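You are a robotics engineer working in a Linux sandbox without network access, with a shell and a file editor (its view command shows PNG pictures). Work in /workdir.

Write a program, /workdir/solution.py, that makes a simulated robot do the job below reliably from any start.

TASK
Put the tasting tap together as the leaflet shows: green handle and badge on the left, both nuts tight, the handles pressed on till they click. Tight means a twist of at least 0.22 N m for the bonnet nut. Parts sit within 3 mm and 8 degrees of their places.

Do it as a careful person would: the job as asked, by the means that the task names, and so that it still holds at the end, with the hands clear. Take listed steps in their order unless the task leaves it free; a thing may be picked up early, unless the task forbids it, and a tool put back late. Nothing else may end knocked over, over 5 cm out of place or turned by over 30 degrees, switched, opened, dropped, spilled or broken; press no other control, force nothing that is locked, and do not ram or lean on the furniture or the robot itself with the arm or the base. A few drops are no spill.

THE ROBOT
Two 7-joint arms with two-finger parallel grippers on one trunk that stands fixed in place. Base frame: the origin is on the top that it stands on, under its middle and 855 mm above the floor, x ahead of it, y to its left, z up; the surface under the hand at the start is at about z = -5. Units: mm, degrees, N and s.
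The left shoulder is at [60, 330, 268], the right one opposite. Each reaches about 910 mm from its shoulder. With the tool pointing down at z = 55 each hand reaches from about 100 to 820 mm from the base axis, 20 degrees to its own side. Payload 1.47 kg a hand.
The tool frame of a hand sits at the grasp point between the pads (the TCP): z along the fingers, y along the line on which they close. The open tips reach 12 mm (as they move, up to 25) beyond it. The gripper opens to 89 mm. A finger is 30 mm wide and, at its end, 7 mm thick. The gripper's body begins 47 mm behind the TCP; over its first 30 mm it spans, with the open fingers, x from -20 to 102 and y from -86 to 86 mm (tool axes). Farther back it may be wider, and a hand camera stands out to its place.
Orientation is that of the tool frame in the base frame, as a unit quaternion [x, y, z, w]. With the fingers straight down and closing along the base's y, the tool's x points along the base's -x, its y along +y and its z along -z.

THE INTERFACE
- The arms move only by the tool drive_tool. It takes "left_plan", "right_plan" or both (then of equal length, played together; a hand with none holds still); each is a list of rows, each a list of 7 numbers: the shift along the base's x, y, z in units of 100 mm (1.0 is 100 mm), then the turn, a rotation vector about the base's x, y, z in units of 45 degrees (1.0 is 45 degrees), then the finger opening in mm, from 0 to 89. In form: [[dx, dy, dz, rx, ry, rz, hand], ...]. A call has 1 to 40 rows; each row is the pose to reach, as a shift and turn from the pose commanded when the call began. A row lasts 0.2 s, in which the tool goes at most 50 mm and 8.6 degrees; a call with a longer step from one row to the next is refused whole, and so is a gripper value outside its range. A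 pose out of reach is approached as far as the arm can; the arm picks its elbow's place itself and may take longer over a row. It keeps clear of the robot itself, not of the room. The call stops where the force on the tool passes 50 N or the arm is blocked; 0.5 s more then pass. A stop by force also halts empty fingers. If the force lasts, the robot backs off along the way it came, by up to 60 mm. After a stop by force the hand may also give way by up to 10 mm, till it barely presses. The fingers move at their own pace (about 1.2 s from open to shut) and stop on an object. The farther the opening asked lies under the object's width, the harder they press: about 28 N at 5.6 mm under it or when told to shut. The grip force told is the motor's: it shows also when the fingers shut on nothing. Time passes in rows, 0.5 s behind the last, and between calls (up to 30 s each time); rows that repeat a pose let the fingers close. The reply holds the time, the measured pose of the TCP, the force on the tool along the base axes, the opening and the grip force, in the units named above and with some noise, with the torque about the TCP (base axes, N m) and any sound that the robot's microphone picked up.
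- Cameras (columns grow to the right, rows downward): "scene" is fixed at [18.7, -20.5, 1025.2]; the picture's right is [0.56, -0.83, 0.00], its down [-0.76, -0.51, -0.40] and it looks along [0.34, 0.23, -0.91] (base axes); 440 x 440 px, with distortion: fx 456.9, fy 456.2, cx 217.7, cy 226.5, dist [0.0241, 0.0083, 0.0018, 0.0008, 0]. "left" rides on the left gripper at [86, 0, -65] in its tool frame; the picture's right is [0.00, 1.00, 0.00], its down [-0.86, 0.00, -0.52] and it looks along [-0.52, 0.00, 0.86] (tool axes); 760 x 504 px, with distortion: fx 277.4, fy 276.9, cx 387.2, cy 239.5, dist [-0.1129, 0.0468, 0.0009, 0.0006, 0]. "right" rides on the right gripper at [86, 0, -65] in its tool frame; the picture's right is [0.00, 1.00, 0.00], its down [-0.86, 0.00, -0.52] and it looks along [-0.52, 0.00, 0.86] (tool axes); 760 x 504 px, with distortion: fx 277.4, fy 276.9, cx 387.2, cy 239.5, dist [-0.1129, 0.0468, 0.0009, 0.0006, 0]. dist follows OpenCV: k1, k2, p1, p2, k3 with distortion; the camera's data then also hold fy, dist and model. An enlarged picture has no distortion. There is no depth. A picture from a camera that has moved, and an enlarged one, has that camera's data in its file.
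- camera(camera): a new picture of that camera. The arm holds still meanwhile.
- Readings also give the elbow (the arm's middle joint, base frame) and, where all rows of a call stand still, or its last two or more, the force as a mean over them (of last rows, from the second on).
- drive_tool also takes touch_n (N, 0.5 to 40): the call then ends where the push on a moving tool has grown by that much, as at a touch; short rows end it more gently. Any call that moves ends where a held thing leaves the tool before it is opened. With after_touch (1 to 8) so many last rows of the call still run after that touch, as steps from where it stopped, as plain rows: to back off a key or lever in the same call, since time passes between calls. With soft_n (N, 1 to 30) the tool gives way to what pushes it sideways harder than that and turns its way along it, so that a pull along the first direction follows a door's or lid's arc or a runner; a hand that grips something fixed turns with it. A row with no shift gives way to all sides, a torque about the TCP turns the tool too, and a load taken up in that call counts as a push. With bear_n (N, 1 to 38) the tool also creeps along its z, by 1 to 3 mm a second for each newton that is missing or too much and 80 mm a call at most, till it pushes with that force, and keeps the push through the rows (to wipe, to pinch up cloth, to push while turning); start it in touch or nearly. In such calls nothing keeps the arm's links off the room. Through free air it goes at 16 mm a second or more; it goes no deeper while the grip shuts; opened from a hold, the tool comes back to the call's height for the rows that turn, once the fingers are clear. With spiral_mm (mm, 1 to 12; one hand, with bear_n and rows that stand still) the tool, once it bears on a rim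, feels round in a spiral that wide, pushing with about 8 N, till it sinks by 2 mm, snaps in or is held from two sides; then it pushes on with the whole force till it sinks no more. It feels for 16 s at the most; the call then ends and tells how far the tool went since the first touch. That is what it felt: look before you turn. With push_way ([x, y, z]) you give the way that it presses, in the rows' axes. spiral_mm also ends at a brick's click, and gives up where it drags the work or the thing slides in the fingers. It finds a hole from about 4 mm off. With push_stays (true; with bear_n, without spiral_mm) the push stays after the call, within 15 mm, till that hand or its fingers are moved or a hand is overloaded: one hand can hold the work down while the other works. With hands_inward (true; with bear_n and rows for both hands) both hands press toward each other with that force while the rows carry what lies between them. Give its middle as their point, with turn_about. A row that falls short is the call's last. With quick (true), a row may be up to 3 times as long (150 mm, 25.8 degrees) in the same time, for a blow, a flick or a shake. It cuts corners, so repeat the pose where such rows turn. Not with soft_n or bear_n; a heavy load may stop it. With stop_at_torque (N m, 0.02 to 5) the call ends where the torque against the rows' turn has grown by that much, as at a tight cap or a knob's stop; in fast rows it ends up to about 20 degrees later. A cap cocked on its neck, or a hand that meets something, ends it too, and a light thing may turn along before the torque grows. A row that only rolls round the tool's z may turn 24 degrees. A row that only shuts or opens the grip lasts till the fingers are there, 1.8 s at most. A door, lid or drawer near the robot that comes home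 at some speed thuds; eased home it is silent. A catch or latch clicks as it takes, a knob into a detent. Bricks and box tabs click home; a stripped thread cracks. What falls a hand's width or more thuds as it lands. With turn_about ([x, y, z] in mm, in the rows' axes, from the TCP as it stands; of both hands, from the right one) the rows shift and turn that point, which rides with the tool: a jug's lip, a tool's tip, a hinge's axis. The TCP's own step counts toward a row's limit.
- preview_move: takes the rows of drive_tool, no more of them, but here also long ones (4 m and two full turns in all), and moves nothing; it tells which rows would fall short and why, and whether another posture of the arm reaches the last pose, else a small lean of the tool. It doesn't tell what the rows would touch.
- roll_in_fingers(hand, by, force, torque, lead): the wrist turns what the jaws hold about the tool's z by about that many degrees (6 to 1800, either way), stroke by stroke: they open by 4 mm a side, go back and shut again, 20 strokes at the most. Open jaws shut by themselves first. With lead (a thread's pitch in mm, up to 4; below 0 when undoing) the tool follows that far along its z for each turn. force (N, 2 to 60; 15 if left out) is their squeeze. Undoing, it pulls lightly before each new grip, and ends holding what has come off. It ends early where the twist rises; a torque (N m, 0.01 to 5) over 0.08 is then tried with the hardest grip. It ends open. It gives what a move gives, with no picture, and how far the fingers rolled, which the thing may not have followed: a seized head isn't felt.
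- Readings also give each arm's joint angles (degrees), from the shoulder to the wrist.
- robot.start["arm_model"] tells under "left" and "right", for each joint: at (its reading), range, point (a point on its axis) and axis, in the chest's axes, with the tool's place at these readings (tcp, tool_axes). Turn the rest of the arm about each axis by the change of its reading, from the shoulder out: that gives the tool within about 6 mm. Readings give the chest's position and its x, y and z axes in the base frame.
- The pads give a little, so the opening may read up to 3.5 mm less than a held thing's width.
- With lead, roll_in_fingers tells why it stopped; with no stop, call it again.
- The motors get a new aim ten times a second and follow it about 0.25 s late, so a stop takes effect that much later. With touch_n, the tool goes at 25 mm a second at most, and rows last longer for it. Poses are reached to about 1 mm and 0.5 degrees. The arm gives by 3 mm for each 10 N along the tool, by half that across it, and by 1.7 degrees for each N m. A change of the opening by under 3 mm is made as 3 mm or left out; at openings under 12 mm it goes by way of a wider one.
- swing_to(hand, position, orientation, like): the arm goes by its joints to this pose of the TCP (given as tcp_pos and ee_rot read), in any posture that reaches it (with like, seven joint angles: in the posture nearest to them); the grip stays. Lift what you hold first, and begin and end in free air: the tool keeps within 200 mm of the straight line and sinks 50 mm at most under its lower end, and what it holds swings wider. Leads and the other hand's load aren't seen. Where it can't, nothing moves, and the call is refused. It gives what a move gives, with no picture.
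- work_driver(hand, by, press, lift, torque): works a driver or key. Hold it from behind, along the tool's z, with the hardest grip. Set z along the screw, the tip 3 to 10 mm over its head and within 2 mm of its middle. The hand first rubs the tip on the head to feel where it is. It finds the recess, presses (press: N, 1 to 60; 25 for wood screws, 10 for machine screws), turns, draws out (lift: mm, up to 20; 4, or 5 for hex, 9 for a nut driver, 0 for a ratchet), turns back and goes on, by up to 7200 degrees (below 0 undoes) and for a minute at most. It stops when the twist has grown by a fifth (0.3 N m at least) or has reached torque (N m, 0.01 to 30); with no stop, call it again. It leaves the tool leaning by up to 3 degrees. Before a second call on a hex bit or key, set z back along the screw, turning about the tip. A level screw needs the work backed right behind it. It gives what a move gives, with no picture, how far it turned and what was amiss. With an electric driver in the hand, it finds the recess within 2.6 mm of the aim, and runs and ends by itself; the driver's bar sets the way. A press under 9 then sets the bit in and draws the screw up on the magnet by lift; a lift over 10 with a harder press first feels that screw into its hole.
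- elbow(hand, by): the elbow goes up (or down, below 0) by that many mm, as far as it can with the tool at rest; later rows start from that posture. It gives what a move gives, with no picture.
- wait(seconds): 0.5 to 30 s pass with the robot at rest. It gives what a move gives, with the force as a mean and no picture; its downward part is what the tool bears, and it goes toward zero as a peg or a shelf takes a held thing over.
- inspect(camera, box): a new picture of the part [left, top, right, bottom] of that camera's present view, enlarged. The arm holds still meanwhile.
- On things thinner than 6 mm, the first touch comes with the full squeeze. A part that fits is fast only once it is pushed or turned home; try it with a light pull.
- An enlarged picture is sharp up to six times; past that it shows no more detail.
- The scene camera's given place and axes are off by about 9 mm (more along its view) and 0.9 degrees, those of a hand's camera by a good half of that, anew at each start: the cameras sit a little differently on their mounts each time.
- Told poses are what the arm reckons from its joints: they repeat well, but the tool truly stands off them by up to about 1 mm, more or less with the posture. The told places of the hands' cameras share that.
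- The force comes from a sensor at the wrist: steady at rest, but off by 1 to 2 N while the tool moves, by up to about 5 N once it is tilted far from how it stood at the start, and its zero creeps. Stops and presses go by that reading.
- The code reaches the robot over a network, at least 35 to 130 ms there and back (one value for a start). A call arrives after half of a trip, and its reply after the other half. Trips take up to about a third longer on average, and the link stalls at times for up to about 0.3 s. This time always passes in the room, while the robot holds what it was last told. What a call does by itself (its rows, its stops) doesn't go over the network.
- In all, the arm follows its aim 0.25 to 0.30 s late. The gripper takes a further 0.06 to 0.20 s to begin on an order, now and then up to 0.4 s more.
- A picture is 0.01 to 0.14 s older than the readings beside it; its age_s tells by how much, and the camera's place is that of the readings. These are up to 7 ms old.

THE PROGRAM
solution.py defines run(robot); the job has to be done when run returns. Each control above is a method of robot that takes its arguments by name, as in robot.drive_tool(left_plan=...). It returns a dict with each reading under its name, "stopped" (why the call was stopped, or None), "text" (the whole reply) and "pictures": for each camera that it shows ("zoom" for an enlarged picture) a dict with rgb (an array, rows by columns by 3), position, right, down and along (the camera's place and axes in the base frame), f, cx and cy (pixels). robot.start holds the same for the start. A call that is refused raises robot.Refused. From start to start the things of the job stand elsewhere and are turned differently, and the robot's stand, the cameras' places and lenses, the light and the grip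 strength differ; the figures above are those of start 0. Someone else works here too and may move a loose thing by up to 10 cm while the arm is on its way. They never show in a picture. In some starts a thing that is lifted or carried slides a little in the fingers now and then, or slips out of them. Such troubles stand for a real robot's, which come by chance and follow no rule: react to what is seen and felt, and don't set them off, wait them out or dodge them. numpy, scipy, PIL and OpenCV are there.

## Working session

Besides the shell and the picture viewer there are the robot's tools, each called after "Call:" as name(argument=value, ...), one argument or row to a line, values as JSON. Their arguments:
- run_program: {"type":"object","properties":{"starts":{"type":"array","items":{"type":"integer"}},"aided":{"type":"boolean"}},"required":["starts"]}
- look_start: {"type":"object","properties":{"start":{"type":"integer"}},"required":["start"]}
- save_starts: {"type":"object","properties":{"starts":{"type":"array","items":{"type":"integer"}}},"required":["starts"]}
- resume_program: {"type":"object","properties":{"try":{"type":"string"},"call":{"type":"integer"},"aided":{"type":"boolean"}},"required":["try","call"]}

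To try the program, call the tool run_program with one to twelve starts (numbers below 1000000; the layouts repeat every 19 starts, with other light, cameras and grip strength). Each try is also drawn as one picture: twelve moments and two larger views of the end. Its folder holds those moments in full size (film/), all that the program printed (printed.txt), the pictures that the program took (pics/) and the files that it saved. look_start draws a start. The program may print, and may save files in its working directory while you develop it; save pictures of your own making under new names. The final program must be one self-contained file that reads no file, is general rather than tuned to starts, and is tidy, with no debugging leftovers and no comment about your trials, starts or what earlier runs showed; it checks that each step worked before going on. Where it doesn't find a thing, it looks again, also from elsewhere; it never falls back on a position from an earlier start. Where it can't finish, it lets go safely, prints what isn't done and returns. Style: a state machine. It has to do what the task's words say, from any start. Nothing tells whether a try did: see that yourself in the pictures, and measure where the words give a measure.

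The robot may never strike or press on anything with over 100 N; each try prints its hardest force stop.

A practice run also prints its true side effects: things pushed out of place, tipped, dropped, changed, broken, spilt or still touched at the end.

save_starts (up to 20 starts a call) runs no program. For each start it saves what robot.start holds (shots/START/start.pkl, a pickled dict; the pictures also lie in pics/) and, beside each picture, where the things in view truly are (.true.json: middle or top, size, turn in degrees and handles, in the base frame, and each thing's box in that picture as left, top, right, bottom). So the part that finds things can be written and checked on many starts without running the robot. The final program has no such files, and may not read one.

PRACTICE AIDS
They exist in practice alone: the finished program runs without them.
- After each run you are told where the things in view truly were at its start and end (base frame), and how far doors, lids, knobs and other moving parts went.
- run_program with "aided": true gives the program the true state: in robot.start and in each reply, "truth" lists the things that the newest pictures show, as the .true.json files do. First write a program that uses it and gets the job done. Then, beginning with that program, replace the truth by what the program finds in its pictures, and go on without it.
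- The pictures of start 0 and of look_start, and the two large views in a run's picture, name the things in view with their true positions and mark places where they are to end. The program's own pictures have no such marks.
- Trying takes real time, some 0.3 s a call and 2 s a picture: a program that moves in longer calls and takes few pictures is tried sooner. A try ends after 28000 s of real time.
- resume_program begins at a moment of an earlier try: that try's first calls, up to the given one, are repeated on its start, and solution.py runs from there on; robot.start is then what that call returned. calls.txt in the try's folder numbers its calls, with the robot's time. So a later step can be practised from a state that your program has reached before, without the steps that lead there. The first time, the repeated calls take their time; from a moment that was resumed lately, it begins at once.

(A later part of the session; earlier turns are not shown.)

Call:
run_program(
  starts=[133,134,135,136,137,138,140,142,143,144,148,159],
)

```text
start 133: the program ran to its end; ended at 945 s after 488 calls; force stops 0; side effects: none; picture: runs/032_start133/film.png
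truly, at the start (base frame, mm): drip grid middle [430.0, 403.0, 18.0], turned -86.0 degrees; tap lever middle [326.0, 452.0, 40.0], turned -86.0 degrees; seal ring middle [242.0, 446.0, 18.0], turned -86.0 degrees; tap badge middle [460.0, -76.0, 35.0], turned -86.0 degrees; tap lever middle [332.0, 362.0, 40.0], turned -86.0 degrees; seal ring middle [247.0, 356.0, 18.0], turned -86.0 degrees; tap badge middle [455.0, 9.0, 35.0], turned -86.0 degrees; bonnet nut middle [301.0, -11.0, 13.0], turned -118.0 degrees; tap handle middle [360.0, -82.0, 45.0], turned -86.0 degrees; bonnet nut middle [287.0, -103.0, 13.0], turned -176.0 degrees; tap handle middle [355.0, 2.0, 45.0], turned -86.0 degrees; right curtain middle [127.0, 763.0, 353.0], slid to 644.6 (shut 0.0, open 806.0); bean packet middle [141.0, 630.0, 54.0], turned -86.0 degrees; crown cap middle [413.0, -295.0, 267.0], turned -72.0 degrees; tap tower middle [354.0, 173.0, 105.0], turned -86.0 degrees; crown cap middle [510.0, -281.0, 267.0], turned -48.0 degrees
truly, at the end (base frame, mm): drip grid middle [299.0, 169.0, 30.0], turned -86.0 degrees; seal ring middle [328.0, 113.0, 198.0], turned -42.0 degrees; tap badge middle [412.0, 203.0, 225.0], turned -86.0 degrees; tap lever middle [328.0, 113.0, 200.0], turned -104.0 degrees; seal ring middle [320.0, 229.0, 198.0], turned -85.0 degrees; tap badge middle [416.0, 149.0, 225.0], turned -86.0 degrees; bonnet nut middle [321.0, 229.0, 195.0], turned -63.0 degrees; tap handle middle [321.0, 229.0, 262.0], turned -103.0 degrees; bonnet nut middle [328.0, 113.0, 195.0], turned 160.0 degrees; tap handle middle [328.0, 113.0, 262.0], turned -82.0 degrees; crown cap middle [413.0, -295.0, 267.0], turned -72.0 degrees; crown cap middle [510.0, -281.0,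 267.0], turned -48.0 degrees; crown cap middle [450.0, -428.0, 267.0], turned -94.0 degrees; crown cap middle [540.0, -400.0, 267.0], turned -108.0 degrees; ring pull middle [304.0, -354.0, 158.0], turned to -0.0 degrees (shut 0.0, open 85.0); beer bottle middle [413.0, -295.0, 131.0], turned -72.0 degrees
truly, parts that move: right curtain slides from 0 (shut) to 806 (open) mm: 644.6 at the start, 644.6 to 644.6 on the way, 644.6 at the end; ring pull turns from 0 (shut) to 85 (open) degrees: -0 at the start, -0 to -0 on the way, -0 at the end
INSERT: the drip grid doesn't go in
The tap is assembled.

start 134: the program ran to its end; ended at 1162 s after 598 calls; force stops 0; side effects: none; picture: runs/032_start134/film.png
truly, at the start (base frame, mm): drip grid middle [394.0, 409.0, 14.0], turned -80.0 degrees; tap lever middle [286.0, 445.0, 37.0], turned -80.0 degrees; seal ring middle [202.0, 431.0, 14.0], turned -80.0 degrees; tap badge middle [478.0, -64.0, 31.0], turned -80.0 degrees; tap lever middle [301.0, 357.0, 37.0], turned -80.0 degrees; seal ring middle [218.0, 342.0, 14.0], turned -80.0 degrees; tap badge middle [463.0, 20.0, 31.0], turned -80.0 degrees; bonnet nut middle [305.0, -10.0, 9.0], turned -102.0 degrees; tap handle middle [373.0, -108.0, 11.0], turned 27.0 degrees; bonnet nut middle [284.0, -171.0, 9.0], turned -122.0 degrees; tap handle middle [364.0, 2.0, 41.0], turned -80.0 degrees; tap leaflet middle [580.0, 397.0, 123.0], turned -79.0 degrees; tap tower middle [344.0, 172.0, 101.0], turned -80.0 degrees; crown cap middle [455.0, -287.0, 263.0], turned -66.0 degrees; crown cap middle [550.0, -262.0, 263.0], turned -42.0 degrees; blue work board middle [340.0, 171.0, 8.0], turned -80.0 degrees
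truly, at the end (base frame, mm): drip grid middle [290.0, 162.0, 26.0], turned -80.0 degrees; tap lever middle [305.0, 223.0, 197.0], turned -82.0 degrees; seal ring middle [326.0, 109.0, 194.0], turned -62.0 degrees; tap badge middle [399.0, 208.0, 221.0], turned -80.0 degrees; tap lever middle [325.0, 109.0, 197.0], turned -92.0 degrees; seal ring middle [305.0, 223.0, 194.0], turned -92.0 degrees; tap badge middle [408.0, 155.0, 221.0], turned 98.0 degrees; bonnet nut middle [305.0, 223.0, 191.0], turned -45.0 degrees; tap handle middle [305.0, 223.0, 258.0], turned -82.0 degrees; bonnet nut middle [325.0, 109.0, 191.0], turned -29.0 degrees; tap handle middle [325.0, 109.0, 258.0], turned -80.0 degrees; crown cap middle [455.0, -287.0, 263.0], turned -66.0 degrees; crown cap middle [550.0, -262.0, 263.0], turned -42.0 degrees; crown cap middle [593.0, -377.0, 263.0], turned -102.0 degrees; beer bottle middle [455.0, -287.0, 128.0], turned -66.0 degrees; beer bottle middle [550.0, -262.0, 128.0], turned -42.0 degrees
truly, parts that move: right curtain slides from 0 (shut) to 806 (open) mm: 644.6 at the start, 644.6 to 644.6 on the way, 644.6 at the end; ring pull turns from 0 (shut) to 85 (open) degrees: -0 at the start, -0 to -0 on the way, -0 at the end
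CARRY: the left arm stopped on its way (stopped (left hand): the held thing left the tool; the commanded pose is now the measured one)
CARRY: the white badge isn't seen in the fingers
GRASP: the fingers missed the white badge
GRASP: something is in the way of the white badge
The tap is assembled.

start 135: the program ran to its end; ended at 972 s after 507 calls; force stops 0; side effects: none; picture: runs/032_start135/film.png
truly, at the start (base frame, mm): drip grid middle [382.0, 314.0, 22.0], turned -89.0 degrees; tap lever middle [281.0, 368.0, 45.0], turned -89.0 degrees; seal ring middle [196.0, 367.0, 22.0], turned -89.0 degrees; tap badge middle [387.0, -166.0, 40.0], turned -89.0 degrees; tap lever middle [282.0, 278.0, 45.0], turned -89.0 degrees; seal ring middle [197.0, 277.0, 22.0], turned -89.0 degrees; tap badge middle [386.0, -81.0, 40.0], turned -89.0 degrees; bonnet nut middle [221.0, -62.0, 17.0], turned 122.0 degrees; tap handle middle [328.0, -157.0, 19.0], turned 34.0 degrees; bonnet nut middle [215.0, -265.0, 14.0], turned -176.0 degrees; tap handle middle [322.0, -69.0, 19.0], turned -23.0 degrees; tap leaflet middle [547.0, 276.0, 131.0], turned -89.0 degrees; tap tower middle [294.0, 88.0, 109.0], turned -89.0 degrees; crown cap middle [425.0, -374.0, 272.0], turned -51.0 degrees; crown cap middle [328.0, -383.0, 272.0], turned -75.0 degrees; blue work board middle [289.0, 88.0, 16.0], turned -89.0 degrees
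truly, at the end (base frame, mm): drip grid middle [238.0, 87.0, 34.0], turned -89.0 degrees; tap lever middle [263.0, 145.0, 205.0], turned -105.0 degrees; seal ring middle [265.0, 29.0, 202.0], turned -61.0 degrees; tap badge middle [353.0, 115.0, 230.0], turned -89.0 degrees; tap lever middle [264.0, 29.0, 205.0], turned -87.0 degrees; seal ring middle [263.0, 145.0, 202.0], turned -77.0 degrees; tap badge middle [355.0, 61.0, 230.0], turned -89.0 degrees; bonnet nut middle [263.0, 145.0, 199.0], turned 87.0 degrees; tap handle middle [263.0, 145.0, 266.0], turned -55.0 degrees; bonnet nut middle [265.0, 29.0, 199.0], turned 76.0 degrees; tap handle middle [264.0, 29.0, 266.0], turned -77.0 degrees; crown cap middle [328.0, -383.0, 272.0], turned -75.0 degrees; crown cap middle [425.0, -374.0, 272.0], turned -51.0 degrees; crown cap middle [358.0, -517.0, 272.0], turned -97.0 degrees; crown cap middle [532.0, -443.0, 272.0], turned -77.0 degrees; crown cap middle [450.0, -494.0, 272.0], turned -111.0 degrees
truly, parts that move: right curtain slides from 0 (shut) to 806 (open) mm: 644.6 at the start, 644.6 to 644.6 on the way, 644.6 at the end; ring pull turns from 0 (shut) to 85 (open) degrees: -0 at the start, -0 to -0 on the way, -0 at the end
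The tap is assembled.

start 136: the program ran to its end; ended at 1165 s after 606 calls; force stops 0; side effects: none; picture: runs/032_start136/film.png
truly, at the start (base frame, mm): drip grid middle [402.0, 347.0, 22.0], turned -77.0 degrees; tap lever middle [293.0, 379.0, 45.0], turned -77.0 degrees; seal ring middle [210.0, 360.0, 22.0], turned -77.0 degrees; tap badge middle [508.0, -121.0, 40.0], turned -77.0 degrees; tap lever middle [312.0, 291.0, 45.0], turned -77.0 degrees; seal ring middle [230.0, 272.0, 22.0], turned -77.0 degrees; tap badge middle [490.0, -38.0, 40.0], turned -77.0 degrees; bonnet nut middle [299.0, -81.0, 17.0], turned -77.0 degrees; tap handle middle [414.0, -178.0, 19.0], turned -89.0 degrees; bonnet nut middle [344.0, -178.0, 17.0], turned 102.0 degrees; tap handle middle [392.0, -60.0, 49.0], turned -77.0 degrees; tap tower middle [364.0, 108.0, 109.0], turned -77.0 degrees; tap leaflet middle [584.0, 345.0, 131.0], turned -78.0 degrees; crown cap middle [590.0, -316.0, 272.0], turned -39.0 degrees; crown cap middle [496.0, -345.0, 272.0], turned -63.0 degrees; blue work board middle [359.0, 107.0, 16.0], turned -77.0 degrees
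truly, at the end (base frame, mm): drip grid middle [310.0, 95.0, 34.0], turned -77.0 degrees; tap lever middle [322.0, 158.0, 205.0], turned -137.0 degrees; tap badge middle [417.0, 147.0, 230.0], turned -77.0 degrees; tap lever middle [348.0, 45.0, 205.0], turned -78.0 degrees; tap badge middle [428.0, 94.0, 230.0], turned -77.0 degrees; bonnet nut middle [322.0, 158.0, 199.0], turned -112.0 degrees; tap handle middle [322.0, 158.0, 267.0], turned 39.0 degrees; bonnet nut middle [348.0, 44.0, 199.0], turned 144.0 degrees; tap handle middle [348.0, 45.0, 267.0], turned -77.0 degrees; crown cap middle [496.0, -345.0, 272.0], turned -63.0 degrees; crown cap middle [590.0, -316.0, 272.0], turned -39.0 degrees; crown cap middle [553.0, -470.0, 272.0], turned -85.0 degrees; crown cap middle [639.0, -428.0, 272.0], turned -99.0 degrees; crown cap middle [708.0, -361.0, 272.0], turned -65.0 degrees; ring pull middle [398.0, -420.0, 162.0], turned to -0.0 degrees (shut 0.0, open 85.0); beer bottle middle [496.0, -345.0, 136.0], turned -63.0 degrees
truly, parts that move: ring pull turns from 0 (shut) to 85 (open) degrees: -0 at the start, -0 to -0 on the way, -0 at the end; right curtain slides from 0 (shut) to 806 (open) mm: 644.6 at the start, 644.6 to 644.6 on the way, 644.6 at the end
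The tap is assembled.

start 137: the program ran to its end; ended at 1002 s after 544 calls; force stops 0; side effects: none; picture: runs/032_start137/film.png
truly, at the start (base frame, mm): drip grid middle [471.0, 302.0, 19.0], turned -87.0 degrees; tap lever middle [368.0, 352.0, 42.0], turned -87.0 degrees; seal ring middle [283.0, 348.0, 19.0], turned -87.0 degrees; tap badge middle [495.0, -177.0, 36.0], turned -87.0 degrees; tap lever middle [372.0, 262.0, 42.0], turned -87.0 degrees; seal ring middle [288.0, 258.0, 19.0], turned -87.0 degrees; tap badge middle [491.0, -92.0, 36.0], turned -87.0 degrees; bonnet nut middle [296.0, -102.0, 14.0], turned -87.0 degrees; tap handle middle [396.0, -182.0, 46.0], turned -87.0 degrees; bonnet nut middle [365.0, -274.0, 13.0], turned -164.0 degrees; tap handle middle [391.0, -97.0, 46.0], turned -87.0 degrees; tap tower middle [392.0, 73.0, 106.0], turned -87.0 degrees; crown cap middle [542.0, -383.0, 268.0], turned -49.0 degrees; blue work board middle [387.0, 73.0, 13.0], turned -87.0 degrees; tap leaflet middle [654.0, 227.0, 128.0], turned -86.0 degrees; beer bottle middle [542.0, -383.0, 133.0], turned -49.0 degrees
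truly, at the end (base frame, mm): drip grid middle [337.0, 70.0, 31.0], turned -87.0 degrees; tap lever middle [359.0, 129.0, 202.0], turned -132.0 degrees; tap badge middle [451.0, 102.0, 226.0], turned 93.0 degrees; tap lever middle [365.0, 13.0, 202.0], turned -147.0 degrees; tap badge middle [453.0, 49.0, 226.0], turned -87.0 degrees; bonnet nut middle [359.0, 129.0, 196.0], turned -109.0 degrees; tap handle middle [359.0, 129.0, 263.0], turned -162.0 degrees; bonnet nut middle [365.0, 13.0, 196.0], turned -75.0 degrees; tap handle middle [365.0, 13.0, 263.0], turned -87.0 degrees; crown cap middle [445.0, -396.0, 268.0], turned -73.0 degrees; crown cap middle [542.0, -383.0, 268.0], turned -49.0 degrees; crown cap middle [480.0, -528.0, 268.0], turned -95.0 degrees; crown cap middle [572.0, -502.0, 268.0], turned -109.0 degrees; crown cap middle [651.0, -448.0, 268.0], turned -75.0 degrees; ring pull middle [336.0, -453.0, 159.0], turned to -0.0 degrees (shut 0.0, open 85.0); beer bottle middle [445.0, -396.0, 133.0], turned -73.0 degrees
truly, parts that move: right curtain slides from 0 (shut) to 806 (open) mm: 644.6 at the start, 644.6 to 644.6 on the way, 644.6 at the end; ring pull turns from 0 (shut) to 85 (open) degrees: -0 at the start, -0 to -0 on the way, -0 at the end
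The tap is assembled.

start 138: the program ran to its end; ended at 923 s after 482 calls; force stops 0; side effects: none; picture: runs/032_start138/film.png
truly, at the start (base frame, mm): drip grid middle [424.0, 312.0, 23.0], turned -82.0 degrees; tap lever middle [317.0, 352.0, 46.0], turned -82.0 degrees; seal ring middle [233.0, 340.0, 23.0], turned -82.0 degrees; tap badge middle [493.0, -163.0, 41.0], turned -82.0 degrees; tap lever middle [330.0, 263.0, 46.0], turned -82.0 degrees; seal ring middle [246.0, 251.0, 23.0], turned -82.0 degrees; tap badge middle [481.0, -78.0, 41.0], turned -82.0 degrees; bonnet nut middle [291.0, -81.0, 18.0], turned 28.0 degrees; tap handle middle [382.0, -161.0, 20.0], turned 15.0 degrees; bonnet nut middle [334.0, -217.0, 18.0], turned -98.0 degrees; tap handle middle [382.0, -93.0, 50.0], turned -82.0 degrees; crown cap middle [464.0, -385.0, 273.0], turned -68.0 degrees; crown cap middle [559.0, -363.0, 273.0], turned -44.0 degrees; tap tower middle [367.0, 77.0, 110.0], turned -82.0 degrees; blue work board middle [362.0, 76.0, 17.0], turned -82.0 degrees; beer bottle middle [464.0, -385.0, 137.0], turned -68.0 degrees
truly, at the end (base frame, mm): drip grid middle [313.0, 69.0, 35.0], turned -81.0 degrees; tap lever middle [329.0, 130.0, 206.0], turned -142.0 degrees; seal ring middle [330.0, 130.0, 203.0], turned -52.0 degrees; tap badge middle [423.0, 112.0, 231.0], turned -82.0 degrees; tap lever middle [346.0, 15.0, 206.0], turned -158.0 degrees; seal ring middle [346.0, 15.0, 203.0], turned -33.0 degrees; tap badge middle [431.0, 58.0, 231.0], turned -82.0 degrees; bonnet nut middle [329.0, 130.0, 200.0], turned -7.0 degrees; tap handle middle [329.0, 130.0, 268.0], turned -82.0 degrees; bonnet nut middle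 [346.0, 15.0, 200.0], turned -28.0 degrees; tap handle middle [346.0, 15.0, 268.0], turned -81.0 degrees; crown cap middle [464.0, -385.0, 273.0], turned -68.0 degrees; crown cap middle [559.0, -363.0, 273.0], turned -44.0 degrees; crown cap middle [511.0, -514.0, 273.0], turned -90.0 degrees; crown cap middle [599.0, -479.0, 273.0], turned -104.0 degrees; beer bottle middle [464.0, -385.0, 137.0], turned -68.0 degrees
truly, parts that move: ring pull turns from 0 (shut) to 85 (open) degrees: -0 at the start, -0 to -0 on the way, -0 at the end; right curtain slides from 0 (shut) to 806 (open) mm: 644.6 at the start, 644.6 to 644.6 on the way, 644.6 at the end
The tap is assembled.

start 140: the simulator could not run this start; take another

start 142: the program ran to its end; ended at 1151 s after 544 calls; force stops 0; side effects: none; picture: runs/032_start142/film.png
truly, at the start (base frame, mm): drip grid middle [451.0, 237.0, 18.0], turned -97.0 degrees; tap lever middle [358.0, 304.0, 41.0], turned -97.0 degrees; seal ring middle [274.0, 315.0, 18.0], turned -97.0 degrees; tap badge middle [390.0, -239.0, 35.0], turned -97.0 degrees; tap lever middle [347.0, 215.0, 41.0], turned -97.0 degrees; seal ring middle [263.0, 226.0, 18.0], turned -97.0 degrees; tap badge middle [400.0, -155.0, 35.0], turned -97.0 degrees; bonnet nut middle [207.0, -130.0, 13.0], turned -97.0 degrees; tap handle middle [326.0, -246.0, 15.0], turned 8.0 degrees; bonnet nut middle [197.0, -279.0, 13.0], turned -110.0 degrees; tap handle middle [313.0, -116.0, 15.0], turned 18.0 degrees; tap tower middle [333.0, 25.0, 105.0], turned -97.0 degrees; crown cap middle [399.0, -450.0, 267.0], turned -59.0 degrees; crown cap middle [301.0, -446.0, 267.0], turned -83.0 degrees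; blue work board middle [328.0, 26.0, 12.0], turned -97.0 degrees; tap leaflet middle [609.0, 176.0, 127.0], turned -97.0 degrees
truly, at the end (base frame, mm): drip grid middle [277.0, 32.0, 30.0], turned -97.0 degrees; tap badge middle [395.0, 44.0, 225.0], turned -97.0 degrees; tap lever middle [296.0, -28.0, 201.0], turned -158.0 degrees; seal ring middle [296.0, -28.0, 198.0], turned -81.0 degrees; tap badge middle [389.0, -9.0, 225.0], turned -97.0 degrees; bonnet nut middle [310.0, 87.0, 195.0], turned -148.0 degrees; tap handle middle [310.0, 86.0, 262.0], turned -160.0 degrees; bonnet nut middle [296.0, -29.0, 195.0], turned -174.0 degrees; tap handle middle [296.0, -28.0, 262.0], turned -101.0 degrees; crown cap middle [301.0, -446.0, 267.0], turned -83.0 degrees; crown cap middle [399.0, -450.0, 267.0], turned -59.0 degrees; crown cap middle [312.0, -582.0, 267.0], turned -105.0 degrees; crown cap middle [407.0, -572.0, 267.0], turned -119.0 degrees; crown cap middle [495.0, -533.0, 267.0], turned -85.0 degrees; ring pull middle [184.0, -482.0, 158.0], turned to -0.0 degrees (shut 0.0, open 85.0); beer bottle middle [301.0, -446.0, 132.0], turned -83.0 degrees
truly, parts that move: right curtain slides from 0 (shut) to 806 (open) mm: 644.6 at the start, 644.6 to 644.6 on the way, 644.6 at the end; ring pull turns from 0 (shut) to 85 (open) degrees: -0 at the start, -0 to -0 on the way, -0 at the end
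The tap is assembled.

start 143: the program ran to its end; ended at 1096 s after 523 calls; force stops 0; side effects: none; picture: runs/032_start143/film.png
truly, at the start (base frame, mm): drip grid middle [494.0, 321.0, 18.0], turned -90.0 degrees; tap lever middle [394.0, 376.0, 41.0], turned -90.0 degrees; seal ring middle [309.0, 376.0, 18.0], turned -90.0 degrees; tap badge middle [492.0, -159.0, 36.0], turned -90.0 degrees; tap lever middle [394.0, 286.0, 41.0], turned -90.0 degrees; seal ring middle [309.0, 286.0, 18.0], turned -90.0 degrees; tap badge middle [492.0, -74.0, 36.0], turned -90.0 degrees; bonnet nut middle [293.0, -58.0, 13.0], turned 81.0 degrees; tap handle middle [387.0, -184.0, 15.0], turned -56.0 degrees; bonnet nut middle [289.0, -175.0, 13.0], turned -104.0 degrees; tap handle middle [372.0, -53.0, 15.0], turned 95.0 degrees; crown cap middle [429.0, -375.0, 268.0], turned -76.0 degrees; crown cap middle [527.0, -367.0, 268.0], turned -52.0 degrees; tap tower middle [403.0, 96.0, 105.0], turned -90.0 degrees; crown cap middle [633.0, -438.0, 268.0], turned -78.0 degrees; beer bottle middle [429.0, -375.0, 132.0], turned -76.0 degrees
truly, at the end (base frame, mm): drip grid middle [348.0, 95.0, 30.0], turned -90.0 degrees; tap lever middle [374.0, 154.0, 201.0], turned -135.0 degrees; seal ring middle [373.0, 38.0, 198.0], turned 166.0 degrees; tap badge middle [463.0, 122.0, 226.0], turned -90.0 degrees; tap lever middle [373.0, 38.0, 201.0], turned -90.0 degrees; seal ring middle [374.0, 155.0, 198.0], turned -77.0 degrees; tap badge middle [463.0, 68.0, 226.0], turned -90.0 degrees; bonnet nut middle [373.0, 154.0, 195.0], turned 47.0 degrees; tap handle middle [374.0, 154.0, 263.0], turned -125.0 degrees; bonnet nut middle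 [373.0, 38.0, 195.0], turned -141.0 degrees; tap handle middle [373.0, 38.0, 263.0], turned -71.0 degrees; crown cap middle [429.0, -375.0, 268.0], turned -76.0 degrees; crown cap middle [527.0, -367.0, 268.0], turned -52.0 degrees; crown cap middle [457.0, -510.0, 268.0], turned -98.0 degrees; crown cap middle [550.0, -488.0, 268.0], turned -112.0 degrees; crown cap middle [633.0, -438.0, 268.0], turned -78.0 degrees
truly, parts that move: right curtain slides from 0 (shut) to 806 (open) mm: 644.6 at the start, 644.6 to 644.6 on the way, 644.6 at the end; ring pull turns from 0 (shut) to 85 (open) degrees: -0 at the start, -0 to -0 on the way, -0 at the end
The tap is assembled.

start 144: the program ran to its end; ended at 898 s after 478 calls; force stops 0; side effects: none; picture: runs/032_start144/film.png
truly, at the start (base frame, mm): drip grid middle [442.0, 321.0, 19.0], turned -83.0 degrees; tap lever middle [336.0, 364.0, 41.0], turned -83.0 degrees; seal ring middle [252.0, 354.0, 19.0], turned -83.0 degrees; tap badge middle [499.0, -156.0, 36.0], turned -83.0 degrees; tap lever middle [347.0, 274.0, 41.0], turned -83.0 degrees; seal ring middle [263.0, 264.0, 19.0], turned -83.0 degrees; tap badge middle [489.0, -71.0, 36.0], turned -83.0 degrees; bonnet nut middle [295.0, -94.0, 14.0], turned -83.0 degrees; tap handle middle [480.0, -262.0, 12.0], turned -23.0 degrees; bonnet nut middle [382.0, -224.0, 14.0], turned -40.0 degrees; tap handle middle [390.0, -83.0, 46.0], turned -83.0 degrees; tap tower middle [379.0, 87.0, 106.0], turned -83.0 degrees; tap leaflet middle [622.0, 285.0, 128.0], turned -85.0 degrees; blue work board middle [375.0, 86.0, 12.0], turned -83.0 degrees; crown cap middle [464.0, -377.0, 268.0], turned -69.0 degrees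; crown cap middle [560.0, -358.0, 268.0], turned -45.0 degrees
truly, at the end (base frame, mm): drip grid middle [325.0, 80.0, 31.0], turned -83.0 degrees; seal ring middle [357.0, 26.0, 199.0], turned 159.0 degrees; tap badge middle [436.0, 120.0, 226.0], turned -83.0 degrees; tap lever middle [357.0, 25.0, 201.0], turned -143.0 degrees; seal ring middle [344.0, 141.0, 199.0], turned -55.0 degrees; tap badge middle [442.0, 67.0, 226.0], turned -83.0 degrees; bonnet nut middle [343.0, 141.0, 196.0], turned -115.0 degrees; tap handle middle [343.0, 141.0, 263.0], turned -109.0 degrees; bonnet nut middle [357.0, 26.0, 196.0], turned 16.0 degrees; tap handle middle [357.0, 26.0, 263.0], turned -83.0 degrees; crown cap middle [464.0, -377.0, 268.0], turned -69.0 degrees; crown cap middle [560.0, -358.0, 268.0], turned -45.0 degrees; crown cap middle [508.0, -507.0, 268.0], turned -91.0 degrees; crown cap middle [597.0, -474.0, 268.0], turned -105.0 degrees; crown cap middle [673.0, -415.0, 268.0], turned -71.0 degrees; ring pull middle [358.0, -442.0, 159.0], turned to -0.0 degrees (shut 0.0, open 85.0)
truly, parts that move: right curtain slides from 0 (shut) to 806 (open) mm: 644.6 at the start, 644.6 to 644.6 on the way, 644.6 at the end; ring pull turns from 0 (shut) to 85 (open) degrees: -0 at the start, -0 to -0 on the way, -0 at the end
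The tap is assembled.

start 148: the program ran to its end; ended at 1026 s after 518 calls; force stops 0; side effects: none; picture: runs/032_start148/film.png
truly, at the start (base frame, mm): drip grid middle [397.0, 325.0, 22.0], turned -85.0 degrees; tap lever middle [293.0, 370.0, 45.0], turned -85.0 degrees; seal ring middle [208.0, 362.0, 22.0], turned -85.0 degrees; tap badge middle [443.0, -153.0, 39.0], turned -85.0 degrees; tap lever middle [301.0, 281.0, 45.0], turned -85.0 degrees; seal ring middle [217.0, 273.0, 22.0], turned -85.0 degrees; tap badge middle [435.0, -68.0, 39.0], turned -85.0 degrees; bonnet nut middle [280.0, -64.0, 17.0], turned 151.0 degrees; tap handle middle [431.0, -312.0, 10.0], turned 102.0 degrees; bonnet nut middle [278.0, -226.0, 17.0], turned -69.0 degrees; tap handle middle [349.0, -64.0, 19.0], turned -74.0 degrees; crown cap middle [402.0, -373.0, 271.0], turned -71.0 degrees; crown cap middle [499.0, -356.0, 271.0], turned -47.0 degrees; tap tower middle [329.0, 93.0, 109.0], turned -85.0 degrees; blue work board middle [324.0, 92.0, 16.0], turned -85.0 degrees; tap leaflet middle [584.0, 304.0, 131.0], turned -84.0 degrees
truly, at the end (base frame, mm): drip grid middle [273.0, 88.0, 34.0], turned -85.0 degrees; tap lever middle [293.0, 148.0, 205.0], turned -143.0 degrees; seal ring middle [294.0, 147.0, 202.0], turned -71.0 degrees; tap badge middle [386.0, 125.0, 229.0], turned -85.0 degrees; tap lever middle [305.0, 32.0, 205.0], turned -84.0 degrees; seal ring middle [306.0, 32.0, 202.0], turned -58.0 degrees; tap badge middle [391.0, 71.0, 229.0], turned -85.0 degrees; bonnet nut middle [294.0, 147.0, 199.0], turned 131.0 degrees; tap handle middle [293.0, 148.0, 266.0], turned -102.0 degrees; bonnet nut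 middle [305.0, 32.0, 199.0], turned 5.0 degrees; tap handle middle [305.0, 32.0, 266.0], turned -36.0 degrees; crown cap middle [402.0, -375.0, 271.0], turned -70.0 degrees; crown cap middle [499.0, -356.0, 271.0], turned -47.0 degrees; crown cap middle [443.0, -505.0, 271.0], turned -93.0 degrees; crown cap middle [533.0, -474.0, 271.0], turned -107.0 degrees; crown cap middle [610.0, -416.0, 271.0], turned -73.0 degrees
truly, parts that move: ring pull turns from 0 (shut) to 85 (open) degrees: -0 at the start, -0 to -0 on the way, -0 at the end; right curtain slides from 0 (shut) to 806 (open) mm: 644.6 at the start, 644.6 to 644.6 on the way, 644.6 at the end
The tap is assembled.

start 159: the simulator could not run this start; take another
```

```bash
cd /workdir; ls runs | grep 032; ls runs/032_start140 runs/032_start159 2>&1 | head; python dev/dv.py 'runs/032*' 2>&1 | tail -40
```

```text
032_start133
032_start134
032_start135
032_start136
032_start137
032_start138
032_start142
032_start143
032_start144
032_start148
ls: cannot access 'runs/032_start140': No such file or directory
ls: cannot access 'runs/032_start159': No such file or directory
1187
6 032_start148 408 r  grasp green handle len 32 J4 148 rate 37 ws 299 [ 86.  10. -71. 148. -26.  33. -74.] [ 91.  13. -76. 148. -20.  32. -78.]
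5 032_start144 259 r  insert left bonnet nut len 49 J4 104 rate 5 ws 454 [ 48.  12.   6. 104.  12.  60. 103.] [ 53.  12.   1. 104.  13.  60. 102.]
4 032_start143 379 r  grasp white badge len 39 J4 128 rate 4 ws 393 [ 22.  17.   3. 128.  43.  31.  78.] [ 26.  17.  -1. 128.  45.  32.  77.]
4 032_start148 89 l  carry drip grid len 207 J4 159 rate 5 ws 221 [-34. -42.  24. 134.  18.  79. 169.] [-38. -43.  27. 134.  20.  80. 167.]
4 032_start134 369 r  approach white badge len 89 J4 121 rate 3 ws 415 [ 32.  14.   2. 121.  35.  39.  88.] [ 36.  14.  -2. 121.  36.  40.  87.]
4 032_start136 461 r  grasp green badge len 41 J4 123 rate 3 ws 412 [ 18.  14.   3. 123.  17.  43.  86.] [ 22.  14.  -1. 123.  18.  43.  85.]
4 032_start133 385 r  grasp white badge len 37 J4 127 rate 3 ws 396 [ 32.  14.   3. 127.  39.  31.  89.] [ 36.  14.  -1. 127.  40.  32.  88.]
4 032_start144 369 r  grasp white badge len 27 J4 127 rate 3 ws 396 [ 22.  13.   2. 127.  38.  38.  77.] [ 26.  13.  -2. 127.  39.  39.  76.]
4 032_start142 451 r  carry green handle len 148 J4 164 rate 13 ws 217 [ 78. -17.  -4. 164.  31. -43. -19.] [ 74. -17.  -1. 164.  30. -42. -17.]
4 032_start148 415 r  grasp green handle len 40 J4 148 rate 30 ws 301 [ 122.    8. -108.  147.  -25.   40.  -77.] [ 119.   10. -104.  147.  -22.   39.  -79.]
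4 032_start137 376 r  grasp green badge len 35 J4 119 rate 3 ws 430 [ 25.  17.   5. 119. -27.  58. -47.] [ 28.  17.   1. 119. -26.  58. -48.]
3 032_start143 458 r  press green handle len 118 J4 124 rate 5 ws 340 [ 45. -12.   6. 111.  27.  41. 143.] [ 48. -12.   3. 111.  26.  41. 144.]
3 032_start136 498 r  grasp white badge len 38 J4 121 rate 3 ws 421 [ 24.  17.   3. 121.  35.  41.  77.] [ 27.  17.   0. 121.  36.  42.  76.]
3 032_start144 268 r  tighten left bonnet nut len 73 J4 99 rate 4 ws 473 [55. 16.  4. 99. -1. 66. 83.] [58. 16.  1. 99.  0. 66. 82.]
3 032_start135 33 r  calibrate drip grid len 175 J4 129 rate 7 ws 310 [  96.  -18.  -19.  129.  -29.   59. -115.] [  93.  -18.  -16.  129.  -28.   59. -116.]
3 032_start138 402 r  approach green handle len 359 J4 168 rate 7 ws 191 [ 33. -26.  -5. 168. -12.  25.  23.] [ 31. -26.  -2. 168.  -9.  25.  21.]
3 032_start135 24 r  calibrate drip grid len 187 J4 125 rate 7 ws 309 [ 70. -14.   4.  96. -14.  85.  97.] [ 67. -14.   6.  96. -13.  85.  96.]
3 032_start143 23 r  calibrate drip grid len 172 J4 128 rate 6 ws 336 [ 59. -11.   3. 128. -24.  44. 102.] [ 56. -11.   6. 128. -23.  44. 101.]
3 032_start135 386 r  approach white badge len 330 J4 148 rate 6 ws 280 [ 31. -10.  -1. 148.  37.  36.  88.] [ 28. -10.   2. 148.  38.  36.  88.]
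3 032_start143 490 r  carry white handle len 353 J4 135 rate 8 ws 346 [ 39.  -5.   3.  84.  -0. 102. 126.] [ 36.  -5.   5.  84.   0. 102. 126.]
3 032_start136 262 r  carry left bonnet nut len 155 J4 144 rate 4 ws 297 [ 35. -20.   3. 131.  12.  76.  52.] [ 38. -20.   1. 131.  11.  76.  53.]
3 032_start148 255 r  carry left bonnet nut len 211 J4 152 rate 5 ws 260 [ 37. -28.   3. 130.  14.  77.  92.] [ 40. -28.   1. 130.  13.  77.  93.]
3 032_start143 226 l  grasp right seal ring len 33 J4 167 rate 8 ws 204 [ -6. -21.   2. 166. -11.  42. 138.] [ -4. -21.  -1. 166. -12.  42. 139.]
2 032_start136 21 r  calibrate drip grid len 182 J4 127 rate 6 ws 325 [ 36. -13.   3. 102.  33.  76. 107.] [ 38. -13.   1. 102.  32.  76. 107.]
2 032_start134 340 r  grasp green badge len 34 J4 126 rate 4 ws 404 [ 27.  18.   2. 126.  20.  34.  93.] [ 29.  18.   0. 126.  21.  34.  92.]
2 032_start135 399 r  carry white badge len 82 J4 147 rate 4 ws 284 [ 25. -19.   2. 142.  29.  50.  98.] [ 27. -19.   0. 142.  28.  50.  99.]
2 032_start133 290 r  tighten left bonnet nut len 77 J4 77 rate 5 ws 542 [ 38.  35.  38.  77. -21.  76.  13.] [ 37.  36.  40.  77. -23.  76.  14.]
2 032_start135 259 r  grasp left bonnet nut len 35 J4 161 rate 6 ws 229 [ 47. -20.   5. 160.  22.  40.  80.] [ 49. -20.   3. 160.  21.  40.  81.]
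2 032_start143 445 r  carry green handle len 359 J4 137 rate 6 ws 336 [ 43. -11.  26.  94. -31. 118. 116.] [ 41. -11.  28.  94. -31. 118. 116.]
2 032_start136 314 r  grasp right bonnet nut len 34 J4 166 rate 6 ws 204 [ 31. -23.  -1. 165. -13.  29.  45.] [ 33. -23.  -3. 165. -15.  29.  46.]
0 150 677 [0. 1. 6.]
150 160 193 [0. 1. 4.]
160 165 128 [0. 1. 4.]
165 168 95 [0. 1. 3.]
168 171 54 [0. 1. 2.]
171 174 30 [0. 1. 1.]
174 177 8 [0. 1. 1.]
177 190 2 [1. 1. 1.]
```

View /workdir/runs/032_start134/film.png

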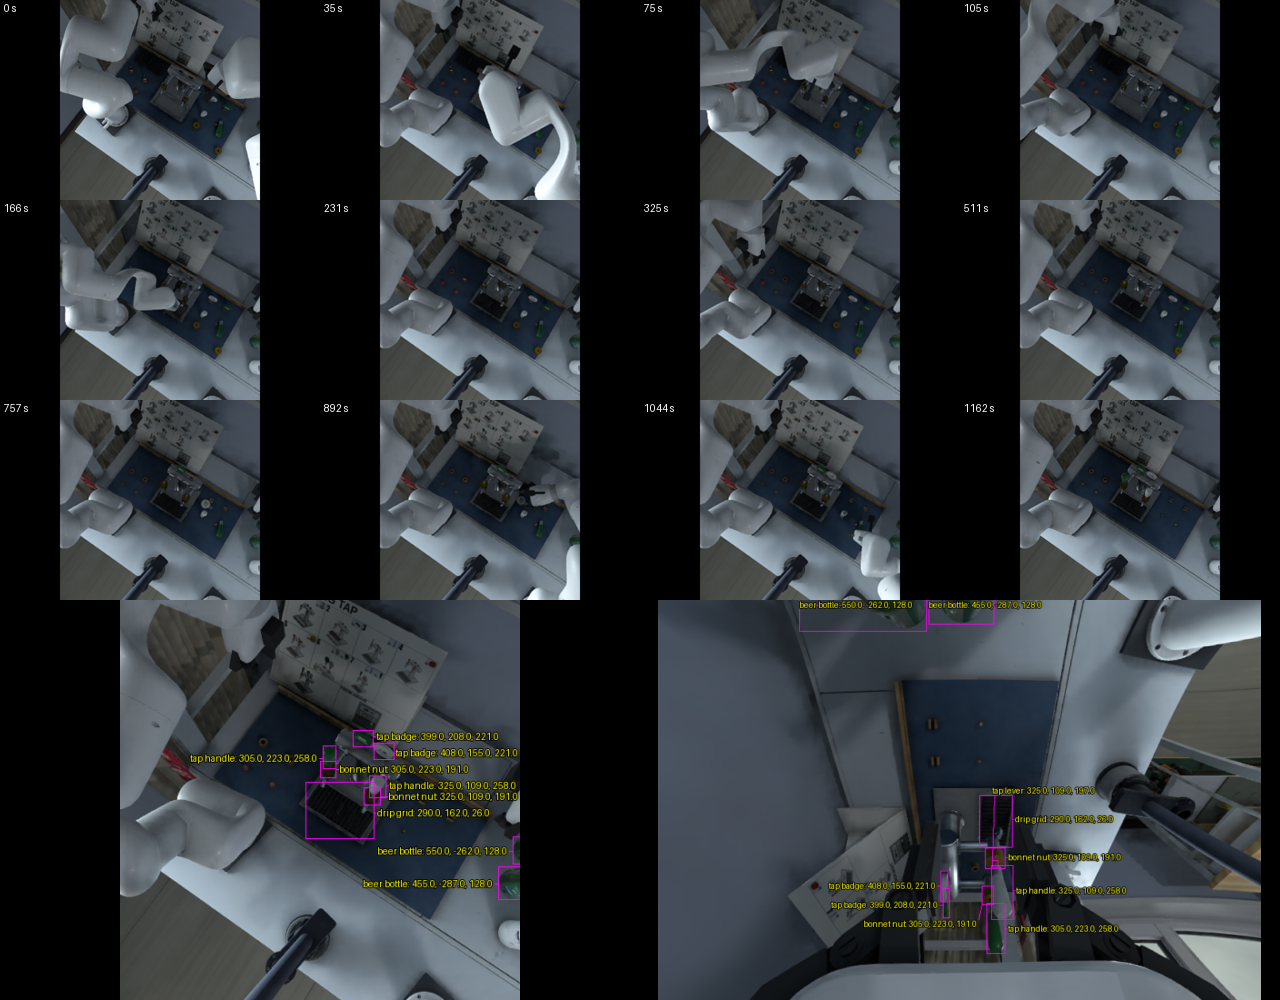

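```bash
cd /workdir && cat dev/lc.sh; for s in 133 136 137; do echo == $s; grep -n -E '^(STATE|>>|==|#)' runs/032_start$s/log.txt | head -3; done; head -c 1500 runs/032_start137/log.txt
```

```text
# lc.sh START FROMCALL TOCALL [width]: compact log by call numbers, without the finder's fits
f=$(ls -d /workdir/runs/*_start$1 | tail -1)/log.txt
awk -v a=$2 -v b=$3 '{n=substr($1,2)+0} /STATE/{st=$4} n>=a&&n<=b&&!(st=="find"&&$3=="fit"&&ENVIRON["FITS"]=="")' $f | sed -E 's/head pan, tilt: \[[^]]*\]//; s/stopped in row [0-9]+ \([a-z]* hand\): the force on the tool changed.*/TOUCH/; s/; the commanded pose is now the measured one//; s/ +/ /g; s/tilt /t/; s/ [0-9]+s\]/]/; s/\{.touch_n.: ([0-9]+)\}/T/; s/STATE //; s/\[ /[/g; s/ \]/]/g; s/ moved//; s/ F \[-?0\.[0-9]? -?0\.[0-9]? -?0\.[0-9]?\]//' | if [ -n "$Q" ]; then cat; else sed -E "s/ q \[[^]]*\]//"; fi | cut -c1-${4:-150}
== 133
== 136
== 137
[0 0s] STATE survey drip grid
[6 4s]     drive r (98.5,-141.2,337.3 tilt 0.1@177 x@177) q [  12    7   20   90   -3   83 -147] F [-0.1  0.   0.1] w 40.6   
[7 10s]     swing r (19.7,-280.0,400.3 tilt 0.1@134 x@-90) q [ 19 -16   0 104   0  92 106] F [-0.1  0.1  0.2] w 40.6  dq 0 
[8 12s]     drive l (-16.8,215.5,353.7 tilt 0.1@-3 x@177) q [  66  -46  -36  124  -25   95 -143] F [-0.1  0.   0. ] w 40.2   
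[9 17s]     swing l (19.8,250.4,399.6 tilt 0.2@-1 x@90) q [  0 -25   0 112   0  93  94] F [-0.4 -0.4 -0.4] w 40.2  dq 1 
[13 19s] STATE calibrate drip grid
[14 26s]     swing r (-29.9,0.1,286.4 tilt 0.2@41 x@175) q [  42    5   12  101   -1   74 -124] F [0.  0.  0.2] w 40.6  dq 12 
[16 27s]   fit COLLARS (-27.4,6.6,175.2 tilt 0.2@126 x@1) moved [ 2.6  6.6 -0.8] e0.75 c1.00 s0.75
[17 32s]     swing r (-30.1,-54.7,269.4 tilt 35.2@-90 x@-84) q [ 35 -15   3 134  41  47  94] F [ 0.1 -0.3  0.3] w 40.6  dq 3 
[19 34s]   fit COLLARS (-37.4,-3.5,176.3 tilt 0.2@-130 x@-0) moved [-7.4 -3.5  0.3] e0.69 c0.81 s0.67
[20 36s]     drive r (-27.8,-50.2,450.1 tilt 35.1@-90 x@-83) q [ 35 -17   1 108  31  72 111] F [-0.1 -0.4  0.5] w 40.6   
[21 38s]     swing r (-69.6,-15.6,456.7 tilt 27.2@-158 x@3) q [ 60 -18   3 106 -16  70  56] F [ 0.2 -0.3  0.6] w 40.6  dq 3 
[22 40s]     drive r (-70.4,-15.5,276.3 tilt 27.0@-158 x@3) q [ 56 -17   5 134 -21  42  65] F [0.2 0.1 0.3] w 40.6   
[24 41s]   fit COLLARS (-28.5,-0.7,176.7 tilt 0.1@63 x@-0) moved [ 1.5 -0.7  0.7] e0.83 c0.98 s0.83
[25 43s]     swing 
```

```bash
cd /workdir && for s in 133 136 137 142 148; do echo == $s; grep STATE runs/032_start$s/log.txt | awk '{printf "%s%s:%s ", substr($1,2), "", $4; if ($4=="check") printf "(%s %s) ", $5,$6}'; echo; done; sh dev/lc.sh 133 80 125 170
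```

```text
== 133
0:survey 16:calibrate 46:calibrate 70:find 76:approach 80:grasp 90:carry 95:insert 103:recover 105:carry 110:insert 118:check (drip grid) 120:find 129:approach 134:grasp 144:carry 148:insert 155:check (left lever) 157:find 163:approach 166:grasp 176:carry 181:insert 188:check (right lever) 190:find 195:approach 198:grasp 208:carry 212:insert 219:check (left seal) 221:find 225:approach 228:grasp 237:carry 241:insert 248:check (right seal) 250:find 258:approach 262:grasp 272:carry 276:insert 283:check (left bonnet) 285:tighten 293:check (left bonnet) 295:find 303:approach 306:grasp 316:carry 320:insert 327:check (right bonnet) 329:tighten 337:check (right bonnet) 339:find 346:approach 349:grasp 359:carry 364:insert 371:check (green badge) 373:find 379:approach 382:grasp 392:carry 397:insert 404:check (white badge) 406:find 411:approach 414:grasp 424:carry 429:insert 436:check (green handle) 438:press 446:check (green handle) 448:find 452:approach 455:grasp 465:carry 469:insert 476:check (white handle) 478:press 485:check (white handle) 487:finish 
== 136
0:survey 13:calibrate 40:calibrate 66:find 72:approach 76:grasp 86:carry 91:insert 99:check (drip grid) 101:find 109:approach 113:grasp 123:carry 127:insert 134:check (left lever) 136:find 142:approach 145:grasp 155:carry 159:insert 166:check (right lever) 168:find 173:approach 176:grasp 185:carry 190:insert 197:check (left seal) 199:find 203:approach 206:grasp 216:carry 220:insert 227:check (right seal) 229:find 246:approach 249:grasp 259:carry 264:insert 271:check (left bonnet) 273:tighten 281:check (left bonnet) 283:find 300:approach 304:grasp 314:carry 319:insert 326:check (right bonnet) 328:tighten 336:check (right bonnet) 338:find 391:approach 391:drag 401:find 454:approach 458:grasp 468:carry 473:insert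 480:check (green badge) 482:find 492:approach 495:grasp 505:carry 510:insert 517:check (white badge) 519:find 526:approach 529:grasp 539:carry 544:insert 551:check (green handle) 553:press 562:check (green handle) 564:find 568:approach 571:grasp 581:carry 585:insert 592:check (white handle) 594:press 603:check (white handle) 605:finish 
== 137
0:survey 13:calibrate 39:calibrate 63:find 69:approach 73:grasp 83:carry 88:insert 96:check (drip grid) 98:find 106:approach 109:grasp 119:carry 122:insert 129:check (left lever) 131:find 137:approach 140:grasp 150:carry 155:insert 162:check (right lever) 164:find 169:approach 172:grasp 181:carry 185:insert 192:check (left seal) 194:find 198:approach 201:grasp 211:carry 216:insert 223:check (right seal) 225:find 237:approach 240:grasp 250:carry 255:insert 262:check (left bonnet) 264:tighten 272:check (left bonnet) 274:find 286:approach 290:grasp 300:carry 304:insert 311:check (right bonnet) 313:tighten 320:check (right bonnet) 322:find 369:approach 373:grasp 383:carry 387:insert 394:check (green badge) 396:find 403:approach 406:grasp 416:carry 421:insert 428:check (white badge) 434:find 464:approach 468:grasp 478:carry 484:insert 491:check (green handle) 493:press 502:check (green handle) 504:find 508:approach 511:grasp 521:carry 525:insert 532:check (white handle) 534:press 541:check (white handle) 543:finish 
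== 142
0:survey 13:calibrate 40:calibrate 67:find 73:approach 77:grasp 87:carry 89:set_down 93:find 103:approach 106:grasp 116:carry 121:insert 129:check (drip grid) 131:find 139:approach 144:grasp 154:carry 157:insert 164:check (left lever) 166:find 172:approach 175:grasp 185:carry 190:insert 197:check (right lever) 199:find 204:approach 207:grasp 217:carry 221:insert 228:check (left seal) 230:find 234:approach 237:grasp 247:carry 252:insert 259:check (right seal) 261:find 271:approach 274:grasp 284:carry 288:insert 295:check (left bonnet) 297:tighten 305:check (left bonnet) 307:find 317:approach 320:grasp 330:carry 334:insert 341:check (right bonnet) 343:tighten 351:check (right bonnet) 353:find 362:approach 365:grasp 375:carry 380:insert 387:check (green badge) 389:find 397:approach 401:grasp 411:carry 416:insert 423:check (white badge) 425:find 432:approach 435:grasp 445:carry 451:insert 458:check (green handle) 460:press 472:check (green handle) 474:find 478:approach 481:grasp 491:carry 493:set_down 499:find 506:approach 509:grasp 519:carry 523:insert 530:check (white handle) 532:press 541:check (white handle) 543:finish 
== 148
0:survey 13:calibrate 40:calibrate 67:find 73:approach 76:grasp 86:carry 91:insert 99:check (drip grid) 101:find 109:approach 114:grasp 124:carry 127:insert 134:check (left lever) 136:find 142:approach 145:grasp 155:carry 160:insert 167:check (right lever) 169:find 174:approach 177:grasp 187:carry 191:insert 198:check (left seal) 200:find 204:approach 207:grasp 216:carry 220:insert 227:check (right seal) 229:find 239:approach 242:grasp 252:carry 256:insert 263:check (left bonnet) 265:tighten 273:check (left bonnet) 275:find 285:approach 288:grasp 298:carry 302:insert 309:check (right bonnet) 311:tighten 319:check (right bonnet) 321:find 330:approach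 333:grasp 343:carry 348:insert 355:check (green badge) 357:find 365:approach 368:grasp 378:carry 383:insert 390:check (white badge) 392:find 399:approach 405:grasp 415:carry 417:set_down 425:find 433:approach 436:grasp 446:carry 452:insert 459:check (green handle) 461:press 471:check (green handle) 473:find 477:approach 480:grasp 490:carry 496:insert 503:check (white handle) 505:press 515:check (white handle) 517:finish 
[80] drive l (71.7,225.5,111.9 t12.6@178 x@0) w 28.1 
[80] grasp drip grid
[82] seen GRID (90.5,224.7,0.9 t0.9@14 x@0) R s0.87
[83] drive l (74.0,224.6,77.1 t11.1@178 x@0) w 28.1 T 
[85] seen GRID (90.2,224.6,0.6 t0.7@173 x@-0) A s0.81
[86] drive l (73.0,224.8,42.3 t12.9@179 x@0) w 28.1 T 
[87] drive l (72.8,224.8,42.0 t12.9@179 x@0) w 8.2 
[88] drive l (72.8,224.8,42.0 t12.9@179 x@0) w 8.2 
[89] drive l (72.7,225.6,76.5 t12.9@179 x@0) w 8.2 
[90] drive l (72.1,225.1,112.1 t12.8@180 x@0) w 8.2 
[90] cpu 10
[90] carry drip grid
[92] fit GRID (90.0,224.7,70.0 t0.3@173 x@0) [0.5 -0.3 -0.5] e0.87 c1.00 s0.87
[92] fit GRID (90.0,224.7,70.0 t0.3@161 x@0) [0.5 -0.2 -0.6] e0.88 c1.00 s0.88
[93] drive l (72.0,224.4,261.5 t12.9@179 x@0) w 8.2 
[94] swing l (-117.3,0.3,284.4 t12.3@180 x@-0) w 8.2 dq 2 
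[95] drive l (-117.5,1.0,133.4 t12.3@180 x@0) w 8.2 
[95] insert drip grid
[97] fit GRID (-101.3,0.7,88.4 t3.0@1 x@0) [-1.2 0.3 -3.3] e0.74 c0.99 s0.01
[97] fit GRID (-101.5,0.7,88.0 t3.8@1 x@0) [-1.3 0.2 -3.6] e0.85 c0.99 s0.69
[97] fit GRID (-101.5,0.7,88.0 t4.0@1 x@0) [-1.3 0.2 -3.6] e0.84 c0.99 s0.84
[98] drive l (-119.1,0.2,136.2 t16.0@-179 x@-0) w 8.2 T 
[99] drive l (-74.4,0.0,106.7 t16.3@180 x@0) w 8.2 T 
[100] drive l (-73.8,0.6,68.0 t16.3@180 x@0) w 8.2 T TOUCH
[101] drive l (-74.5,0.3,61.6 t16.2@180 x@0) w 8.2 T TOUCH
[102] drive l (-74.4,0.1,60.8 t16.5@180 x@0) w 8.2 T TOUCH
[103] drive l (-74.4,0.0,60.8 t16.5@180 x@0) w 8.2 T TOUCH
[103] TROUBLE insert drip grid Trouble("the drip grid doesn't go in")
[103] recover drip grid
[104] drive l (-74.5,0.4,76.0 t16.3@180 x@0) w 8.2 
[105] drive l (-75.1,1.1,135.5 t16.1@-180 x@-0) w 8.2 
[105] carry drip grid
[107] fit GRID (-56.3,0.4,87.5 t2.6@8 x@-0) [-0.7 -0.3 -3.7] e0.83 c0.92 s0.72
[107] fit GRID (-56.5,0.4,86.9 t3.7@8 x@0) [-0.9 -0.3 -4.2] e0.84 c0.92 s0.83
[108] drive l (-135.0,4.3,164.9 t16.1@-180 x@-0) w 8.2 
[109] swing l (-121.0,-0.5,169.7 t19.9@-178 x@-0) w 8.2 dq 1 
[110] drive l (-121.3,0.1,139.6 t19.9@-178 x@-0) w 8.2 
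[110] insert drip grid
[112] fit GRID (-99.8,0.7,91.9 t0.9@-138 x@0) [0. 0.3 -0.1] e0.79 c0.98 s0.74
[112] fit GRID (-99.6,0.7,92.1 t1.7@-152 x@0) [0.2 0.4 0.1] e0.83 c0.98 s0.78
[112] fit GRID (-99.7,0.5,91.1 t1.5@-175 x@0) [0.1 0.1 -0.9] e0.82 c0.98 s0.82
[113] drive l (-120.4,-0.3,140.5 t19.2@-179 x@-0) w 8.2 T 
[114] drive l (-76.3,-0.2,109.4 t19.2@-179 x@-0) w 8.2 T 
[115] drive l (-76.1,-0.5,60.2 t19.2@-179 x@-0) w 8.2 T TOUCH
[116] drive l (-76.1,-0.5,60.2 t19.2@-179 x@-0) w 21.8 
[117] drive l (-76.4,0.0,109.5 t19.2@-179 x@-0) w 21.8 
[118] drive l (-120.8,-0.0,140.1 t19.4@-180 x@-0) w 21.8 
[118] check drip grid
[120] fit GRID (-54.9,-0.5,13.4 t0.1@90 x@0) [0.6 -0.5 1.4] e0.76 c1.00 s0.74
[120] fit GRID (-55.0,-0.5,13.6 t0.0@7 x@0) [0.5 -0.5 1.6] e0.75 c1.00 s0.75
[120] find left lever
[121] drive l (-120.2,0.6,439.7 t19.1@-179 x@-0) w 21.8 
[122] swing l (19.5,250.3,460.0 t0.3@106 x@90) w 21.8 dq 0 
[123] drive l (20.3,250.1,400.3 t0.1@133 x@90) w 21.8 
```

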